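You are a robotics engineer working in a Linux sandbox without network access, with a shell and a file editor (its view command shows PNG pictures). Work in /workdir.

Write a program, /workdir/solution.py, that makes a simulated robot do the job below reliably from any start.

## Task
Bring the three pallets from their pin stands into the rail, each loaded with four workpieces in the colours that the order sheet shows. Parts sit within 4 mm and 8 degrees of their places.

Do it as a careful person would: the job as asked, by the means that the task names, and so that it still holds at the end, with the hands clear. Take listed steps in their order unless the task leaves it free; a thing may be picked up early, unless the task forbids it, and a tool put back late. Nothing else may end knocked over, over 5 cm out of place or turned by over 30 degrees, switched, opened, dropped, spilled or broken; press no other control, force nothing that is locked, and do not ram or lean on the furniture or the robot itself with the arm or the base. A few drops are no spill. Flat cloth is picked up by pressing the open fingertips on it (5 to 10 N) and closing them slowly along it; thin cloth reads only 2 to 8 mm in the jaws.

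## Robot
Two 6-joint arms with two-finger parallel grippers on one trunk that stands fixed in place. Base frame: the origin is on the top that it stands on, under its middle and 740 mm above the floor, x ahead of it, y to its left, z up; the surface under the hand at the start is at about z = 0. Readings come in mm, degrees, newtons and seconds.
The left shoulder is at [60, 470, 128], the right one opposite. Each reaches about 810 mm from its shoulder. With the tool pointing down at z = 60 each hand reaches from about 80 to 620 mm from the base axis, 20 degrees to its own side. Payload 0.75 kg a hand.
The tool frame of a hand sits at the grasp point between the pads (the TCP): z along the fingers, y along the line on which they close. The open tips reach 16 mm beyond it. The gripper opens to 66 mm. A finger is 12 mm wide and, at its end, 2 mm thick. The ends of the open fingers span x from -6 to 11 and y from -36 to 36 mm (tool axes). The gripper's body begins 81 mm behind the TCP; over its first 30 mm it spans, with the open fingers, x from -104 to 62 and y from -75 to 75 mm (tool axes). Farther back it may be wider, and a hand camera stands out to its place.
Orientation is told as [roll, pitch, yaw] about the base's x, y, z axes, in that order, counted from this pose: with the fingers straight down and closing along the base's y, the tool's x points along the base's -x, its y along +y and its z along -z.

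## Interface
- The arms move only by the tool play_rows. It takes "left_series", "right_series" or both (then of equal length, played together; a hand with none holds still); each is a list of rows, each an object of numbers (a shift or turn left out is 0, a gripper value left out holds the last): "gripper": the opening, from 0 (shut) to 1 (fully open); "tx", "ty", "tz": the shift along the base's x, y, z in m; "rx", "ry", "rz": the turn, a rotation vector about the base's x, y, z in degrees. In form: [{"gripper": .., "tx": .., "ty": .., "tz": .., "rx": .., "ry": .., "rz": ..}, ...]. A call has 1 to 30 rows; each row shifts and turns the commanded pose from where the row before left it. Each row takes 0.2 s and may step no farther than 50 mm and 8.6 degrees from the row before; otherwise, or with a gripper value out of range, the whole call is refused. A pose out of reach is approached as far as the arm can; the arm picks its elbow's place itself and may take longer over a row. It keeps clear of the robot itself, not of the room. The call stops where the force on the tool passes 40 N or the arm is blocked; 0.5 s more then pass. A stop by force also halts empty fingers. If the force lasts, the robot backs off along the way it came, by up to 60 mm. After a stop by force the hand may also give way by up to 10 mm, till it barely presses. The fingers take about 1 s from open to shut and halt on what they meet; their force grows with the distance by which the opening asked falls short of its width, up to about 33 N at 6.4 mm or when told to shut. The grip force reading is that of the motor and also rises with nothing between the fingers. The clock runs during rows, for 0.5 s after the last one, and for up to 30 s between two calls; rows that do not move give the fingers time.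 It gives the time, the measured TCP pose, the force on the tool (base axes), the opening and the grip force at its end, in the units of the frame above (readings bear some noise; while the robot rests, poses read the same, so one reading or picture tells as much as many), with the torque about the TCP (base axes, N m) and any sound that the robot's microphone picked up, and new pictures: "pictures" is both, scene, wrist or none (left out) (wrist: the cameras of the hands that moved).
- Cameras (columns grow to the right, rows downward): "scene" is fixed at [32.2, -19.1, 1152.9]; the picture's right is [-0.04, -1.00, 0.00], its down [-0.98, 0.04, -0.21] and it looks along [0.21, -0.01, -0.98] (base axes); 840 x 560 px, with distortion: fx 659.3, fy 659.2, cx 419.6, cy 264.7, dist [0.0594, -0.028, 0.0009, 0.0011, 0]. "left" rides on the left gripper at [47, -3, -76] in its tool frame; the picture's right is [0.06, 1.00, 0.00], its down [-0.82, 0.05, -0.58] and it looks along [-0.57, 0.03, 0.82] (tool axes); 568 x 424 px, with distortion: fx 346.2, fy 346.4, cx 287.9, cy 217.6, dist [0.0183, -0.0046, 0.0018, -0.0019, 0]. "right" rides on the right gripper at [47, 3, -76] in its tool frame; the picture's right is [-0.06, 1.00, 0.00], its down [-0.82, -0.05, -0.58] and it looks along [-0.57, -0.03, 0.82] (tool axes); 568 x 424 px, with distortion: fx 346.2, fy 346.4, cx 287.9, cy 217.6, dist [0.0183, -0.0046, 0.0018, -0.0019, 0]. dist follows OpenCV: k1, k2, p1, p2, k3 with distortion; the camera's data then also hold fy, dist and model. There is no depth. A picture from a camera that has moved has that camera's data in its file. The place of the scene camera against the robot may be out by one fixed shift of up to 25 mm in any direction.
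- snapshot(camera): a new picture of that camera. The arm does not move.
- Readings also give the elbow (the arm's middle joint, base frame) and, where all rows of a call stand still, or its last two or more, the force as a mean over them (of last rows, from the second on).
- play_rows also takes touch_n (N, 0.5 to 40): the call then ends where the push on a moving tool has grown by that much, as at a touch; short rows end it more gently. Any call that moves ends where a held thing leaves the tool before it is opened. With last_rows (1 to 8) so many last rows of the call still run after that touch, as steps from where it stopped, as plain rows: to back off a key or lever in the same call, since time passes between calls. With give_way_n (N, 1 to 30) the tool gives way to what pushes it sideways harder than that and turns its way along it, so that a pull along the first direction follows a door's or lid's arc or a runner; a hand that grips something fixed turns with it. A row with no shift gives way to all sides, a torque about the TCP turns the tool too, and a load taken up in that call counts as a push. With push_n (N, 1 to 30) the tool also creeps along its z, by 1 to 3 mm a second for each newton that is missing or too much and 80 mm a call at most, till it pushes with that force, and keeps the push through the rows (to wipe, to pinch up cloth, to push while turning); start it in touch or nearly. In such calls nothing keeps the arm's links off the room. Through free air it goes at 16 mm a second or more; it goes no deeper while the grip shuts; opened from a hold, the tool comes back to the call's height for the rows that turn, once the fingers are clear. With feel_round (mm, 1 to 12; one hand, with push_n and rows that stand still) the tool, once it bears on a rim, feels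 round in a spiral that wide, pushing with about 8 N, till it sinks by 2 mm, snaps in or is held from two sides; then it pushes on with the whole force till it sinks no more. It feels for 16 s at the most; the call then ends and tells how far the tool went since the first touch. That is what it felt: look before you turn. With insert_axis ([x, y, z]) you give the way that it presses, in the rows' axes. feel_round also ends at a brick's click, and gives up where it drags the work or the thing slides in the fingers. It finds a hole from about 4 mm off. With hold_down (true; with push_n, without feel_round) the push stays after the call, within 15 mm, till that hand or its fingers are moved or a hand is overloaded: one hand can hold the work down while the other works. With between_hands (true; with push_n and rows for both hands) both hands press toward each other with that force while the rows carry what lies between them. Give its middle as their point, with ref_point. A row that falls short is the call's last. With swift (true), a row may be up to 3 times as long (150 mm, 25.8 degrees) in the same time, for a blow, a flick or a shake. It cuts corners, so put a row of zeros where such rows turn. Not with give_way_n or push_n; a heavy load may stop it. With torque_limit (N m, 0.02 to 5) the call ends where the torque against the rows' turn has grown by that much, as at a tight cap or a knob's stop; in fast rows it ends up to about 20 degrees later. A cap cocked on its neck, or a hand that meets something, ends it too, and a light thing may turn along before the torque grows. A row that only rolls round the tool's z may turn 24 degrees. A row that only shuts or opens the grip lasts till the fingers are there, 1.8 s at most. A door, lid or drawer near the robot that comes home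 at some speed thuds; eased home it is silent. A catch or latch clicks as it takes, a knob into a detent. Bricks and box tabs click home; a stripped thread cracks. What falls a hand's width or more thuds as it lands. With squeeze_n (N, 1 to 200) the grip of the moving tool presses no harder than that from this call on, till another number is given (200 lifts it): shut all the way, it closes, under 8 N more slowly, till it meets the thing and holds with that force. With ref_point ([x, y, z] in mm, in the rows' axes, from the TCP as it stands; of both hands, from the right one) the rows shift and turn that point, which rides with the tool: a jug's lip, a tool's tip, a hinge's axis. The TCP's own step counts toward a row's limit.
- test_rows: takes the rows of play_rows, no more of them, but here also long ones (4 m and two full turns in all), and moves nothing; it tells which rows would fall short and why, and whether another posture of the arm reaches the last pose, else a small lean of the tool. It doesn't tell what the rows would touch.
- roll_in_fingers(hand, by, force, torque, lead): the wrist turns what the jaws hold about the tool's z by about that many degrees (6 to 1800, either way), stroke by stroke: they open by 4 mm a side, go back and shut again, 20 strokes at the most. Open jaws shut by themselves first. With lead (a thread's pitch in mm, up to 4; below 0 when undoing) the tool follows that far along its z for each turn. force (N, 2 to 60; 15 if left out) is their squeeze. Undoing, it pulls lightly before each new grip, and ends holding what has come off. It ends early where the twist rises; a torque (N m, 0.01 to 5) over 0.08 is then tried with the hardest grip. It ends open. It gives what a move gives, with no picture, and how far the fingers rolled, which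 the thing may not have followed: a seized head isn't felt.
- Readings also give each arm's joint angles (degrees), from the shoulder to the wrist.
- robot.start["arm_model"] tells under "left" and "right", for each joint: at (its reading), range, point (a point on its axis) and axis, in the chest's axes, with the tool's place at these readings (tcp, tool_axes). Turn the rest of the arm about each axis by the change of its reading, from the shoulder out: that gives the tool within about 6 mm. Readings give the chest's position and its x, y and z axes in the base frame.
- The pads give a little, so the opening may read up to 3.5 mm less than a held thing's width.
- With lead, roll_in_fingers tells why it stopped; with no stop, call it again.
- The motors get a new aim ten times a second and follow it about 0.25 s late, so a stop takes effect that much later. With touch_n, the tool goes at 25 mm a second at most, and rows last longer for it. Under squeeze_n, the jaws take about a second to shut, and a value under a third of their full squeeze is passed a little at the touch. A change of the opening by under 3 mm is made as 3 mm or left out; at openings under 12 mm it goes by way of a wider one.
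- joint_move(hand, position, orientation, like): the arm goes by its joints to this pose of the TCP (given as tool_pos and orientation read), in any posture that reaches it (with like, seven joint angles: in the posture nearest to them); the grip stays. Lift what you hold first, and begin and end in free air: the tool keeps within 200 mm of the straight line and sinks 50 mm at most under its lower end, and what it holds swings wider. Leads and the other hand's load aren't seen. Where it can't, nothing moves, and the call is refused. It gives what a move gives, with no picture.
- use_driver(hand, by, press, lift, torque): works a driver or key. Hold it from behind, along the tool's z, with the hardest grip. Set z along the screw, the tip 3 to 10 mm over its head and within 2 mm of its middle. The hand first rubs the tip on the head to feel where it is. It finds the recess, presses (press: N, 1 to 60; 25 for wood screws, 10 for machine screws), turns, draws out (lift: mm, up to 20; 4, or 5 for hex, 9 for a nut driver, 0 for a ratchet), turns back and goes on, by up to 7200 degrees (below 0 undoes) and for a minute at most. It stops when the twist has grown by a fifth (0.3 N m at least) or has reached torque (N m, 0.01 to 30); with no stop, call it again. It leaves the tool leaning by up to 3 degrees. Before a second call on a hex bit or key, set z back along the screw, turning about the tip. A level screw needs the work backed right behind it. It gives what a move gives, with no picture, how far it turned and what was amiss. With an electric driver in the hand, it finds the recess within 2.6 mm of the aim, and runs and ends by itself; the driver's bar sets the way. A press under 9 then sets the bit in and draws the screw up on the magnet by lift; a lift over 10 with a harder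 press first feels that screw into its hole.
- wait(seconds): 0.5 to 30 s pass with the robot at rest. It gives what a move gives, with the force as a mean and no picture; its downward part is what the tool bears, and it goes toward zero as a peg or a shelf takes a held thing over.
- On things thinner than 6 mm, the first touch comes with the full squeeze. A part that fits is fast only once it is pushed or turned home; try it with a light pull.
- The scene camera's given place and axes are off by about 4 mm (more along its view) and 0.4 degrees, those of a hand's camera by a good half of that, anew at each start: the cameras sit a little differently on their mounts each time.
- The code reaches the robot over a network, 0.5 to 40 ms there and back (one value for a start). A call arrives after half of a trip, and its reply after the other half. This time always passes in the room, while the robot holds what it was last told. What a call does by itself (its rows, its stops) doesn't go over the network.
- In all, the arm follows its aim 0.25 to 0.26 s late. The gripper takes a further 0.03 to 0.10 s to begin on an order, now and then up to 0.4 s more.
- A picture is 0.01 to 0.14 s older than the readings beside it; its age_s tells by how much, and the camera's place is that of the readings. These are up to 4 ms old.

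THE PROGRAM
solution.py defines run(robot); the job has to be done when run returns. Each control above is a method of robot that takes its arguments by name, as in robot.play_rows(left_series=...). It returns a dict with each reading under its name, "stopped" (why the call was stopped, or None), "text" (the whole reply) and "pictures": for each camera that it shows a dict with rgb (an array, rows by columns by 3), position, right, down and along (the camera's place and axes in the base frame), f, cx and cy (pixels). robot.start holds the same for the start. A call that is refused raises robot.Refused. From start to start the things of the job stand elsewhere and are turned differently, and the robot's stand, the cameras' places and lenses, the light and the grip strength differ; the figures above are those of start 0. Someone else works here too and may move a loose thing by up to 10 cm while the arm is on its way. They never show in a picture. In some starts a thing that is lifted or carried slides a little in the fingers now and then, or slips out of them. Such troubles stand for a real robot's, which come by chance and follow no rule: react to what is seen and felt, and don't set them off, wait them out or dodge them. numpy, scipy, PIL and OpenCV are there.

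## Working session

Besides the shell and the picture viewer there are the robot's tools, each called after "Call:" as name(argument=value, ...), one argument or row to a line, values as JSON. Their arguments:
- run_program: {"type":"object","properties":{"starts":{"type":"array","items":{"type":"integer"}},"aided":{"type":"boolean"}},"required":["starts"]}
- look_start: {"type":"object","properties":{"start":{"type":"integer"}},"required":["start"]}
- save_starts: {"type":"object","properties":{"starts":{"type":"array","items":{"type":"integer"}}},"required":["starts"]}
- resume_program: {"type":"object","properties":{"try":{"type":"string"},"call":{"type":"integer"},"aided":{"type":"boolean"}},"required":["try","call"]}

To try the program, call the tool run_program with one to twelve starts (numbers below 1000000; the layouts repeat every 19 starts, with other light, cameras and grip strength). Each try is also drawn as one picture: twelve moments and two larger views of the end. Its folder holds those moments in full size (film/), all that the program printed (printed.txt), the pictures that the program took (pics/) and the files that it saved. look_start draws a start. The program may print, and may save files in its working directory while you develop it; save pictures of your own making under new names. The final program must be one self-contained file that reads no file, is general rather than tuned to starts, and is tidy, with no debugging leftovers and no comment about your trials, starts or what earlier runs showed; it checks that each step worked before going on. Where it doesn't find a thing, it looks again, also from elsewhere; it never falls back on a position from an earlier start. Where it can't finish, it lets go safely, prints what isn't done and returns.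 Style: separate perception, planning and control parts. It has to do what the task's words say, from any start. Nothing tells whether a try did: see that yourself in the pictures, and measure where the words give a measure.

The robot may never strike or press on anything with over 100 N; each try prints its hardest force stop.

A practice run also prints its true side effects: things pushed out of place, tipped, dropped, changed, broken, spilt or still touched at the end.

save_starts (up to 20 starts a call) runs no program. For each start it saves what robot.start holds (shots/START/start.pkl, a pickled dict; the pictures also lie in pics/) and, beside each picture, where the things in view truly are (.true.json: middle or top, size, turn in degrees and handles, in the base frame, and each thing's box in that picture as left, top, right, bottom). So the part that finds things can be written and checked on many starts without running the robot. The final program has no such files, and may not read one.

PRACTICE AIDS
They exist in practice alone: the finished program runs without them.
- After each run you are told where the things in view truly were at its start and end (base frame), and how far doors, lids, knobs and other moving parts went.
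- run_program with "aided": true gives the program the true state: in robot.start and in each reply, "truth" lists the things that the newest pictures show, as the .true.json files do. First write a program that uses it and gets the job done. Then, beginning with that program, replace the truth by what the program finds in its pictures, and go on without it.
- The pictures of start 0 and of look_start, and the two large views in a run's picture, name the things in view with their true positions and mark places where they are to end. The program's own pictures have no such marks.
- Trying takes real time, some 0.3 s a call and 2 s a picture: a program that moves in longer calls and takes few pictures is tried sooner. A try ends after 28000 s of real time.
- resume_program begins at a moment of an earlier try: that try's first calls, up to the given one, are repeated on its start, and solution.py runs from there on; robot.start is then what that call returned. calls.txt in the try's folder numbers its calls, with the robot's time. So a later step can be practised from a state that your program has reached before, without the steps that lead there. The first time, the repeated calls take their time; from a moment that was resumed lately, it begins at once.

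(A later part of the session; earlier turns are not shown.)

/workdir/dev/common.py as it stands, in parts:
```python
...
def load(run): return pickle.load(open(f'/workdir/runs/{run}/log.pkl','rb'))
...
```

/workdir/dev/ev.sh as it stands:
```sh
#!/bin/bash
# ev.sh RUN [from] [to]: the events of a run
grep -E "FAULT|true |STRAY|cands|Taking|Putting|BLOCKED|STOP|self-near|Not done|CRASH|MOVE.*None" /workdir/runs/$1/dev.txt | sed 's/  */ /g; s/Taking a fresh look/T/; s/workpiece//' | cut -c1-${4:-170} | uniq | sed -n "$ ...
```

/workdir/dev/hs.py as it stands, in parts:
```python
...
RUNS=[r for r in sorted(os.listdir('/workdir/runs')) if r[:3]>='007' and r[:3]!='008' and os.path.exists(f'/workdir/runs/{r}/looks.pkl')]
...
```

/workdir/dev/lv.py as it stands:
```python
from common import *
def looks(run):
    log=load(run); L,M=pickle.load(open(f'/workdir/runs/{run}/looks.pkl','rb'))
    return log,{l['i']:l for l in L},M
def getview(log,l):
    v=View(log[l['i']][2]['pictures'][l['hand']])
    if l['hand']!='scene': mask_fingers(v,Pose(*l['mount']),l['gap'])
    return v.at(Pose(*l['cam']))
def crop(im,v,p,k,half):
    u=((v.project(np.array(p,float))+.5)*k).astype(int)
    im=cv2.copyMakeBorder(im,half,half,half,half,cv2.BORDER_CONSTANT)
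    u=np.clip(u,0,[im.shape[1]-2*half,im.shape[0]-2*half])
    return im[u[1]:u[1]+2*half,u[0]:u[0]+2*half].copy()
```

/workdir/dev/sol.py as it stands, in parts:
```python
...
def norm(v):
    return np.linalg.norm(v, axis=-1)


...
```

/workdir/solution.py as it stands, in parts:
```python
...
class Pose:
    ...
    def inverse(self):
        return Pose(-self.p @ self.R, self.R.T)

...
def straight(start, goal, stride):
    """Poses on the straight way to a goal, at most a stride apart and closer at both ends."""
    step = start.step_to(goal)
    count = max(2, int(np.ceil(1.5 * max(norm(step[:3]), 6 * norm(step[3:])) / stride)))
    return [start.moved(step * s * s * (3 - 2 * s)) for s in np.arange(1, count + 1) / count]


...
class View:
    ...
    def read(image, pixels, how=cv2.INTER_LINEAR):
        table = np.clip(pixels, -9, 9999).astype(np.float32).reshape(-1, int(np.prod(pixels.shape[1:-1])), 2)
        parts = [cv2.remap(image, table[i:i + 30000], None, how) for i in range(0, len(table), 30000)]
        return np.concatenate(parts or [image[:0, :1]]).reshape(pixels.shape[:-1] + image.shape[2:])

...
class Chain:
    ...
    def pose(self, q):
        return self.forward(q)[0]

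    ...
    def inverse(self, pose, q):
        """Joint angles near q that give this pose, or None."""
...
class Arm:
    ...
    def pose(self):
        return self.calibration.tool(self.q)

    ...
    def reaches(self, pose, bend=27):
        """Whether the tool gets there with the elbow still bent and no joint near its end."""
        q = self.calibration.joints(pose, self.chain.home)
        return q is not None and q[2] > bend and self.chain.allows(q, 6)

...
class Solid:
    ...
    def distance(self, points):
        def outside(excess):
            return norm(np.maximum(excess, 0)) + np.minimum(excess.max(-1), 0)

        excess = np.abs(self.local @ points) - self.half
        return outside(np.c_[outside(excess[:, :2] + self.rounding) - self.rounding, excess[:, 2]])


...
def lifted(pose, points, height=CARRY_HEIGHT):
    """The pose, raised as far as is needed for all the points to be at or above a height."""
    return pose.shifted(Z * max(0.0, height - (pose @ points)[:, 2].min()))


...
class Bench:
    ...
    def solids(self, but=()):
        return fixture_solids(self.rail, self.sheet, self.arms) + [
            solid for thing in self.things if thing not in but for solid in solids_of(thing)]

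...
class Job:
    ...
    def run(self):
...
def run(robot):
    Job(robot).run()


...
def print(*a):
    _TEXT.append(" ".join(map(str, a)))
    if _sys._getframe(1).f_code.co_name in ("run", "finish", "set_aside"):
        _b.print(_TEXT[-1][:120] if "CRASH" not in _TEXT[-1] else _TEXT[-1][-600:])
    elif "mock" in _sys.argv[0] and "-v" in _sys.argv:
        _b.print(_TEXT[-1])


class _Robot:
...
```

View /workdir/tmp/a.png

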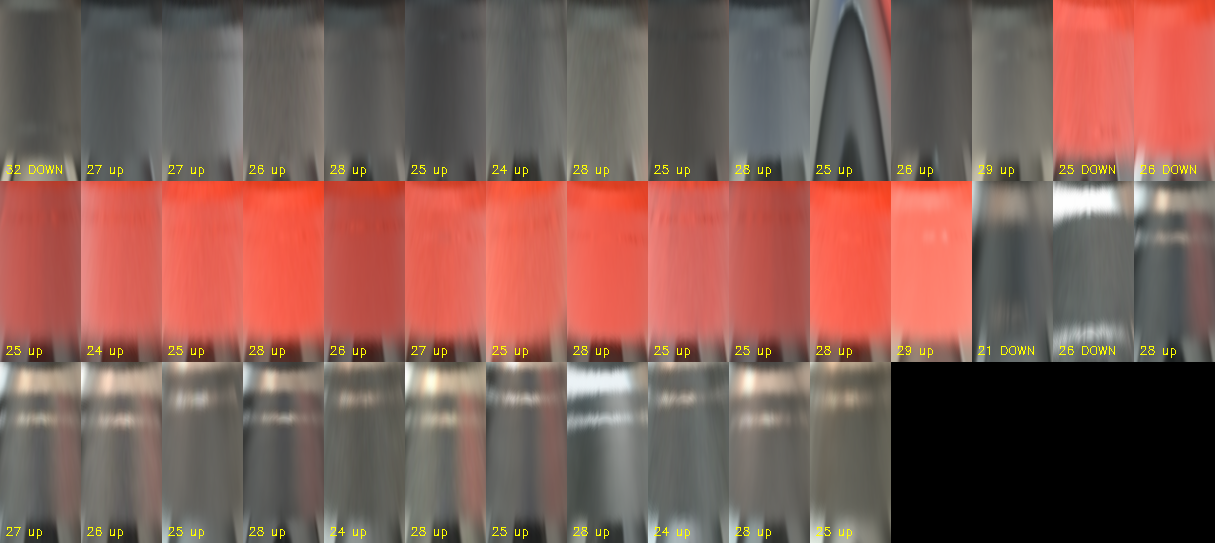

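```bash
cd /workdir/dev; ./ev.sh 010_start13 | grep -v cands | tail -32 | cut -c1-130; grep -n -B6 -m2 "no clear way" ../runs/010_start13/dev.txt | sed 's/  */ /g' | cut -c1-140; cat mock.py | head -70
```

```text
T: there is no clear way for the left hand
[535 t1115] STRAY silver [ 300.0 0.0 0.0] 3 cpu 8.6 None
T: there is no clear way for the left hand
[546 t1158] STRAY silver [ 300.0 0.0 0.0] 3 cpu 8.9 None
T: there is no clear way for the left hand
[557 t1202] STRAY silver [ 300.0 0.0 0.0] 3 cpu 8.6 None
T: there is no clear way for the left hand
[568 t1245] STRAY silver [ 300.0 0.0 0.0] 3 cpu 8.2 None
T: there is no clear way for the left hand
[579 t1288] STRAY silver [ 300.0 0.0 0.0] 3 cpu 8.1 None
T: there is no clear way for the left hand
[590 t1330] STRAY silver [ 300.0 0.0 0.0] 3 cpu 8.0 None
T: there is no clear way for the left hand
[601 t1373] STRAY silver [ 300.0 0.0 0.0] 3 cpu 8.1 None
T: there is no clear way for the left hand
[612 t1416] STRAY silver [ 300.0 0.0 0.0] 3 cpu 8.2 None
T: there is no clear way for the left hand
[623 t1459] STRAY silver [ 300.0 0.0 0.0] 3 cpu 8.8 None
T: there is no clear way for the left hand
[634 t1502] STRAY silver [ 300.0 0.0 0.0] 3 cpu 8.3 None
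T: there is no clear way for the left hand
[645 t1545] STRAY silver [ 300.0 0.0 0.0] 3 cpu 8.3 None
T: there is no clear way for the left hand
[656 t1588] STRAY silver [ 300.0 0.0 0.0] 3 cpu 9.5 None
T: there is no clear way for the left hand
[667 t1633] STRAY silver [ 300.0 0.0 0.0] 3 cpu 8.6 None
T: there is no clear way for the left hand
[678 t1676] STRAY silver [ 300.0 0.0 0.0] 3 cpu 9.0 None
T: there is no clear way for the left hand
[689 t1720] STRAY silver [ 300.0 0.0 0.0] 3 cpu 8.5 None
T: there is no clear way for the left hand
Not done: silver in the back right pocket of the middle bay.
473-[236 t491] miss inf red [ 346.3 374.3 19.8]
474-[237 t493] mv pick l [ 348.4 376.5 69.8] left [-0.1 -0.5 -0.5] rot 0.5 gap 53.8 
475-[238 t495] mv pick l [ 348.4 376.5 57.8] left [ 1.3 -0.7 -1.1] rot 0.5 gap 53.8 
476-[239 t496] mv settle l [ 348.4 376.5 57.8] left [-0.3 -0.1 0.4] rot 0.4 gap 53.8 
477-[240 t498] mv creep l [ 348.4 376.5 36.8] left [ 1.4 -0.4 -1.0] rot 0.2 gap 53.8 F [1.5, -1.1, 2.3]
478-[241 t499] grip 0 38.7
479:Taking a fresh look: there is no clear way for the left hand
--
947-[524 t1071] look search left cpu 0.1
948- cands [300.0 -7.0 13.0] t35 s0.51; [282.0 -46.0 19.0] t60 s0.38; [308.0 -45.0 20.0] t70 s0.36; [278.0 -7.0 25.0] t90 s0.36;
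949-[524 t1071] STRAY silver [ 300.0 0.0 0.0] 3 cpu 8.8 None
950-[526 t1088] mv travel l [ 104.3 70.5 155.0] left [-1.8 -7.6 -5.9] rot 2.9 gap 65.5 
951-[527 t1088] cal look True [-0.2 -0.0 -0.5] [ 2.0 0.0 1.0] /10
952-[527 t1088] look search left cpu 0.1
953:Taking a fresh look: there is no clear way for the left hand
"""Kinematic dry run: real scene picture for the first survey, true poses for the hand cameras."""
import sys,pickle,json,glob,io,contextlib,time
sys.path.insert(0,'/workdir/dev')
import soldev as S, numpy as np
from soldev import *
from builtins import print
from scipy.spatial.transform import Rotation as Rot
class Refused(Exception): pass
class Mock:
    offline=True; Refused=Refused
    def __init__(s,i):
        s.start=pickle.load(open(f'/workdir/shots/{i}/start.pkl','rb')); s.t=0; s.rng=np.random.default_rng(i)
        s.ch={h:Chain(s.start,h) for h in('left','right')}
        s.q={h:read_joints(s.ch[h],s.start,h) for h in s.ch}; s.qc=dict(s.q); s.cmd={h:downward(s.ch[h].pose(s.q[h]).p+[2,1,4]) for h in s.ch}
        s.gap={h:65.9 for h in s.ch}; s.job=None; s.minroom=99
    def reply(s):
        o=dict(stopped=None,text='',t=s.t,pictures=s.start['pictures'])
        for h in s.ch:
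            P=s.ch[h].pose(s.q[h]); j=np.zeros(7); j[JOINTS]=s.q[h]
            o.update({h+'_tool_pos':P.p.round(1),h+'_orientation':Rot.from_matrix(P.R@np.diag([-1,1,-1])).as_euler('xyz',degrees=True).round(1),h+'_joint angles':j.round(1),h+'_finger_gap':s.gap[h],h+'_wrist_force':[0,0,0]})
        return o
    def test_rows(s,**k): return dict(text='',stopped=None)
    def snapshot(s,camera): return dict(text='',pictures=s.start['pictures'])
    def play_rows(s,pictures=None,**k):
        (key,rows),=k.items(); h=key.split('_')[0]; assert 0<len(rows)<=30
        w=np.array([.28,.6,.42,.22,.12,.25])
        for r in rows:
            v=np.array([r.get(n,0) for n in('tx','ty','tz','rx','ry','rz')])*[1e3,1e3,1e3,1,1,1]
            assert norm(v[:3])<=50 and norm(v[3:])<=8.6
            s.cmd[h]=s.cmd[h].moved(v); q=s.ch[h].inverse(s.cmd[h],s.q[h]); assert q is not None,'command out of reach'
            s.q[h]=np.clip(s.q[h],q-w,q+w); s.t+=.2
            if 'gripper' in r: s.gap[h]=r['gripper']*66 or (15.1 if s.gap[h]<40 else 38.8)
        s.t+=.5
        return s.reply()
def dry(i):
    m=Mock(i); S.LOG.clear(); S.LOOKS.clear()
    S.fit_slots=lambda v,ph,d,_o=OLD['fit_slots']: _o(v,ph,d) if v.rgb.shape[1]>600 else (np.zeros(6),np.eye(6))
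    S.find_bay=lambda v,near,reach: near+0
    S.locate_pallet=lambda v,e,p: e; S.locate_piece=lambda v,e,k: e
    S.held_thing=lambda v,sh,e: Fit(e,1,1)
    S.settle_pallet=lambda v,g,*a,_o=OLD['settle_pallet']: _o(v,g,*a) if v.rgb.shape[1]>600 else Fit(g,1,1)
    S.measure_mount=lambda *a: None
    T=json.load(open(glob.glob(f'/workdir/shots/{i}/pics/*scene*.true.json')[0]))['things']
    def refresh(b,v):
        if not b.things:
            OLD['refresh'](b,v); b.things=[]
            for t in T:
                c=np.array(t['centre'])
                if 'pallet' in t['name']: b.things.append(Thing('pallet',squared(upright(c-Z*28,t['yaw']))))
                if 'workpiece' in t['name']: b.things.append(Thing(t['name'].split()[1],Pose(c)))
            for k,(bay,c) in enumerate((b_,c) for b_ in BAYS for c in CORNERS): b.wanted[Place(bay,c)]={'r':'red','b':'black','s':'silver'}['rbrsbssbsrbr'[k]]
    Bench.refresh=refresh
    ex=Job.examine
    def examine(job,arm,thing,yaw):
        S.colour_of=lambda v,p:thing.kind; ex(job,arm,thing,yaw); S.colour_of=OLD['colour_of']
    Job.examine=examine; Job.MOST_PASSES=2
    out=io.StringIO()
    with contextlib.redirect_stdout(out): S.run(m)
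    Job.examine=ex
    o="\n".join(S._TEXT); S._TEXT.clear(); return o
OLD=dict(fit_slots=S.fit_slots,settle_pallet=S.settle_pallet,refresh=Bench.refresh,colour_of=S.colour_of)
if __name__=='__main__':
    for i in eval(sys.argv[1]):
        o=dry(i); open(f'/workdir/tmp/dry{i}.txt','w').write(o)
        L=o.split('\n'); print(i,[l for l in L if l and l[0] not in '[ ' ][:2], sum('MOVE' in l for l in L),[l for l in L if l.startswith('[')][-1][:14])
        if 'CRASH' in o: print(o[-1500:])
```

```bash
cd /workdir/dev; cat replay.py; sed -n '466,500p' ../runs/010_start13/dev.txt | sed 's/  */ /g' | cut -c1-140; grep -m1 -A16 SURVEY ../runs/010_start13/dev.txt | sed 's/  */ /g' | head -3
```

```text
"""replay(run, upto): rerun the run's own program on its logged replies; stops when it asks for call `upto`; gives (module, job)."""
import sys,pickle,types,builtins
class Halt(BaseException): pass
class Refused(Exception): pass
def replay(run,upto,src=None,hook=None):
    log=pickle.load(open(f'/workdir/runs/{run}/log.pkl','rb'))
    text=open(src or f'/workdir/runs/{run}/solution.py').read().split('# ------------------------------ development')[0]
    S=types.ModuleType('S'); sys.modules['S']=S; exec(compile(text,'S','exec'),S.__dict__)
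    class R:
        start=log[0][2]; n=0
        def __getattr__(s,name):
            def call(**k):
                R.n+=1
                if R.n>=upto: raise Halt
                assert log[R.n][0]==name,(R.n,name)
                return log[R.n][2]
            return call
    R.Refused=Refused
    if hook: hook(S)
    job=S.Job(R())
    try: job.run()
    except Halt: pass
    return S,job
[233 t484] MOVE left red [ 347.2 376.2 18.2] -> the back left pocket of the left bay
[234 t485] mv travel l [ 298.3 116.1 90.8] left [ 0.1 -0.5 1.6] rot 0.3 gap 65.8 
[235 t491] mv travel l [ 349.4 378.3 85.2] left [-2.2 0.3 -5.2] rot 1.2 gap 65.8 
[236 t491] cal look True [ 0.3 -0.1 1.3] [-1.0 -1.0 1.0] /10
[236 t491] look examine left cpu 0.1
[236 t491] fit locate_piece [ 346.3 374.3 19.8] yaw 0.0 tilt 0.6 sup 0.95 seen 1.00 cpu 0.0
[236 t491] colour red 0.70
[236 t491] miss inf red [ 346.3 374.3 19.8]
[237 t493] mv pick l [ 348.4 376.5 69.8] left [-0.1 -0.5 -0.5] rot 0.5 gap 53.8 
[238 t495] mv pick l [ 348.4 376.5 57.8] left [ 1.3 -0.7 -1.1] rot 0.5 gap 53.8 
[239 t496] mv settle l [ 348.4 376.5 57.8] left [-0.3 -0.1 0.4] rot 0.4 gap 53.8 
[240 t498] mv creep l [ 348.4 376.5 36.8] left [ 1.4 -0.4 -1.0] rot 0.2 gap 53.8 F [1.5, -1.1, 2.3]
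[241 t499] grip 0 38.7
Taking a fresh look: there is no clear way for the left hand
[242 t502] mv travel l [ 346.7 376.9 107.0] left [-0.3 -0.3 -1.9] rot 0.3 gap 38.7 
[243 t506] mv travel l [ 165.0 65.0 130.0] left [-1.0 1.4 7.5] rot 2.1 gap 38.7 
[244] STOP stopped in row 10 (left hand): the held thing left the tool; the commanded pose is now the measured one ['stopped in row 10 (left
Putting it down by feel: stopped in row 10 (left hand): the held thing left the tool; the commanded pose is now the measured one
[245 t515] mv travel l [ 300.0 560.0 230.0] left [-0.3 -0.8 3.2] rot 2.8 gap 65.5 
[246 t515] SURVEY cpu 4.9 rail [ 269.9 20.0 3.0] sheet [ 531.6 72.2 6.9] order rbrsbssbsrbr done 6
 loose silver [ 389.1 429.8 19.8] yaw -0 tilt 0 shade 1.14
 loose black [ 249.4 362.8 17.4] yaw 0 tilt 0 shade 0.18
 loose red [ 158.5 134.5 17.8] yaw -0 tilt 0 shade 0.55
 loose red [ 251.8 -372.6 18.3] yaw 0 tilt 1 shade 0.69
 loose red [ 231.6 -426.8 18.2] yaw 0 tilt 0 shade 0.68
 loose silver [ 290.4 -282.0 18.6] yaw 0 tilt 1 shade 0.86
 loose black [ 295.8 -351.7 18.4] yaw 0 tilt 0 shade 0.17
 loose silver [ 220.6 -287.3 18.2] yaw 0 tilt 0 shade 0.72
 loose black [ 301.5 -421.4 18.1] yaw 0 tilt 0 shade 0.16
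[246 t515] MOVE left red [ 158.5 134.5 17.8] -> the back left pocket of the left bay
[246 t515] MOVE left red [ 158.5 134.5 17.8] -> the back left pocket of the left bay
[247 t525] mv travel l [ 160.6 136.6 84.8] left [ 3.7 0.5 -2.3] rot 3.8 gap 65.5 
[248 t526] cal look True [ 0.5 0.0 -0.9] [ 1.0 -0.0 1.0] /10
[248 t526] look examine left cpu 0.1
[248 t526] fit locate_piece [ 158.6 135.5 16.4] yaw 0.0 tilt 0.3 sup 0.86 seen 1.00 cpu 0.0
[3 t5] SURVEY cpu 4.6 rail [ 269.9 20.0 3.0] sheet [ 531.5 71.9 7.1] order rbrsbssbsrbr done 0
 loose pallet [ 572.8 -253.8 1.4] yaw -29 tilt 0 
 loose pallet [ 419.5 19.0 54.5] yaw 0 tilt 0 
```

```bash
cd /workdir/dev; cat > rp.py <<'EOF'
"""full replay of a run's own file (with its dev tail) on its logged replies"""
import sys,pickle,types,io,contextlib
class Halt(BaseException): pass
class Refused(Exception): pass
def replay(run,upto,hook=None,src=None):
    log=pickle.load(open(f'/workdir/runs/{run}/log.pkl','rb'))
    S=types.ModuleType('S'); sys.modules['S']=S; exec(compile(open(src or f'/workdir/runs/{run}/solution.py').read(),'S','exec'),S.__dict__)
    class R:
        start=log[0][2]; n=0; offline=True
        def __getattr__(s,name):
            def call(**k):
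                R.n+=1
                if R.n>=upto: raise Halt
                assert log[R.n][0] in(name,'note'),(R.n,name)
                return log[R.n][2]
            return call
    R.Refused=Refused; S.R=R
    if hook: hook(S)
    job=S.job=S.Job(S._Robot(R()))
    with contextlib.redirect_stdout(io.StringIO()):
        try: job.run()
        except Halt: pass
    return S,job
EOF
cat > t46.py <<'EOF'
from rp import *
import numpy as np
def hook(S):
    old=S.route
    def route(arm,goal,points,solids):
        try: return old(arm,goal,points,solids)
        except S.Trouble:
            p=lambda *a: print(*a,file=sys.stderr)
            p('call',S.R.n,'from',arm.pose.p,arm.pose.yaw,'to',goal.p,goal.yaw,goal.tilt)
            for h in (74,84,99,129,164):
                up,over=S.lifted(arm.pose,points,h),S.lifted(goal,points,h)
                poses=S.straight(up,over,25); cloud=np.concatenate([q@points for q in poses])
                k=np.argmin([s.distance(cloud).min() for s in solids])
                p(h,arm.reaches(up,22),arm.reaches(over,22),solids[k].distance(cloud).min(),solids[k].local.inverse().p,solids[k].half,cloud[solids[k].distance(cloud).argmin()])
            raise
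    S.route=route
replay('010_start13',243,hook)
EOF
time python t46.py
```

```text
call 241 from [ 346.7  376.9   37.6] 45.110241270890846 to [ 165.0   65.0   95.0] 45.05472530322486 118.25089870927503
74 True True -4.836484282438818 [   0.0    0.0  500.0] [  24.0   24.0  500.0] [  10.3   16.2  115.3]
84 True True -4.836484282438818 [   0.0    0.0  500.0] [  24.0   24.0  500.0] [  10.3   16.2  125.3]
99 True True -4.836484282438818 [   0.0    0.0  500.0] [  24.0   24.0  500.0] [  10.3   16.2  140.3]
129 True False -4.836484282438818 [   0.0    0.0  500.0] [  24.0   24.0  500.0] [  10.3   16.2  170.3]
164 True False -4.836484282438818 [   0.0    0.0  500.0] [  24.0   24.0  500.0] [  10.3   16.2  205.3]

real	1m17.115s
user	1m16.289s
sys	0m1.350s
```

```bash
cd /workdir/dev; cat > t47.py <<'EOF'
from hs import *
from collections import defaultdict
R=defaultdict(list)
for run in RUNS:
    if run<'009': continue
    log,L,M=looks(run)
    seqs=[];cur=None
    for m in M:
        if m['who']=='lower' and (cur is None): cur=[m]
        elif cur is not None and m['who'] in('lower','settle','creep'): cur.append(m)
        elif cur is not None: seqs.append(cur); cur=None
    for s in seqs:
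        h=s[0]['hand']
        if log[s[0]['i']][2][h+'_finger_gap']<30: continue
        ns=sum(m['who']=='settle' for m in s)
        for k in range(min(3,len(s))): R['lower%d'%k].append(s[k]['left'])
        for k in range(ns): R['settle%d'%k].append(s[3+k]['left'])
        if len(s)>3+ns:
            R['last before, n=%d'%ns].append(s[2+ns]['left']); R['creep after n=%d'%ns].append(s[3+ns]['left'])
for k,v in sorted(R.items()):
    v=np.array(v); d=norm(v[:,:2]); print(k.ljust(20),len(v),'rms',np.sqrt((v**2).mean(0)),'mean',v.mean(0),'lateral pct',np.percentile(d,[50,80,95,100]))
EOF
python t47.py
```

```text
creep after n=0      58 rms [ 0.53  0.69  1.40] mean [-0.04 -0.17 -0.59] lateral pct [ 0.67  1.21  1.51  1.88]
creep after n=1      19 rms [ 0.54  0.80  1.82] mean [-0.05 -0.23 -1.02] lateral pct [ 0.77  1.15  1.90  1.95]
creep after n=2      20 rms [ 0.68  0.91  1.80] mean [ 0.13  0.47 -1.03] lateral pct [ 0.62  1.24  2.10  2.45]
creep after n=3      37 rms [ 0.71  1.05  2.86] mean [-0.11  0.03 -1.62] lateral pct [ 0.74  1.48  2.52  3.02]
last before, n=0     58 rms [ 0.27  0.34  0.69] mean [ 0.00 -0.10 -0.05] lateral pct [ 0.41  0.58  0.66  0.67]
last before, n=1     19 rms [ 0.31  0.38  0.69] mean [ 0.14 -0.05  0.37] lateral pct [ 0.44  0.61  0.67  0.67]
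last before, n=2     20 rms [ 0.31  0.31  0.75] mean [ 0.00 -0.07  0.36] lateral pct [ 0.40  0.55  0.66  0.66]
last before, n=3     37 rms [ 0.80  0.85  1.23] mean [ 0.07 -0.03 -0.08] lateral pct [ 0.84  1.43  2.05  2.85]
lower0               134 rms [ 0.98  1.33  1.63] mean [-0.02 -0.02 -0.76] lateral pct [ 1.21  1.97  2.80  6.66]
lower1               134 rms [ 0.71  0.65  0.90] mean [ 0.12  0.03 -0.01] lateral pct [ 0.73  1.25  1.78  2.05]
lower2               134 rms [ 0.71  0.71  0.95] mean [ 0.01 -0.18  0.05] lateral pct [ 0.76  1.26  1.90  2.75]
settle0              76 rms [ 0.71  0.82  1.23] mean [ 0.01 -0.10  0.43] lateral pct [ 0.99  1.29  1.64  2.48]
settle1              57 rms [ 0.72  0.92  1.29] mean [ 0.14 -0.16  0.31] lateral pct [ 0.89  1.52  2.08  2.99]
settle2              37 rms [ 0.80  0.85  1.23] mean [ 0.07 -0.03 -0.08] lateral pct [ 0.84  1.43  2.05  2.85]
```

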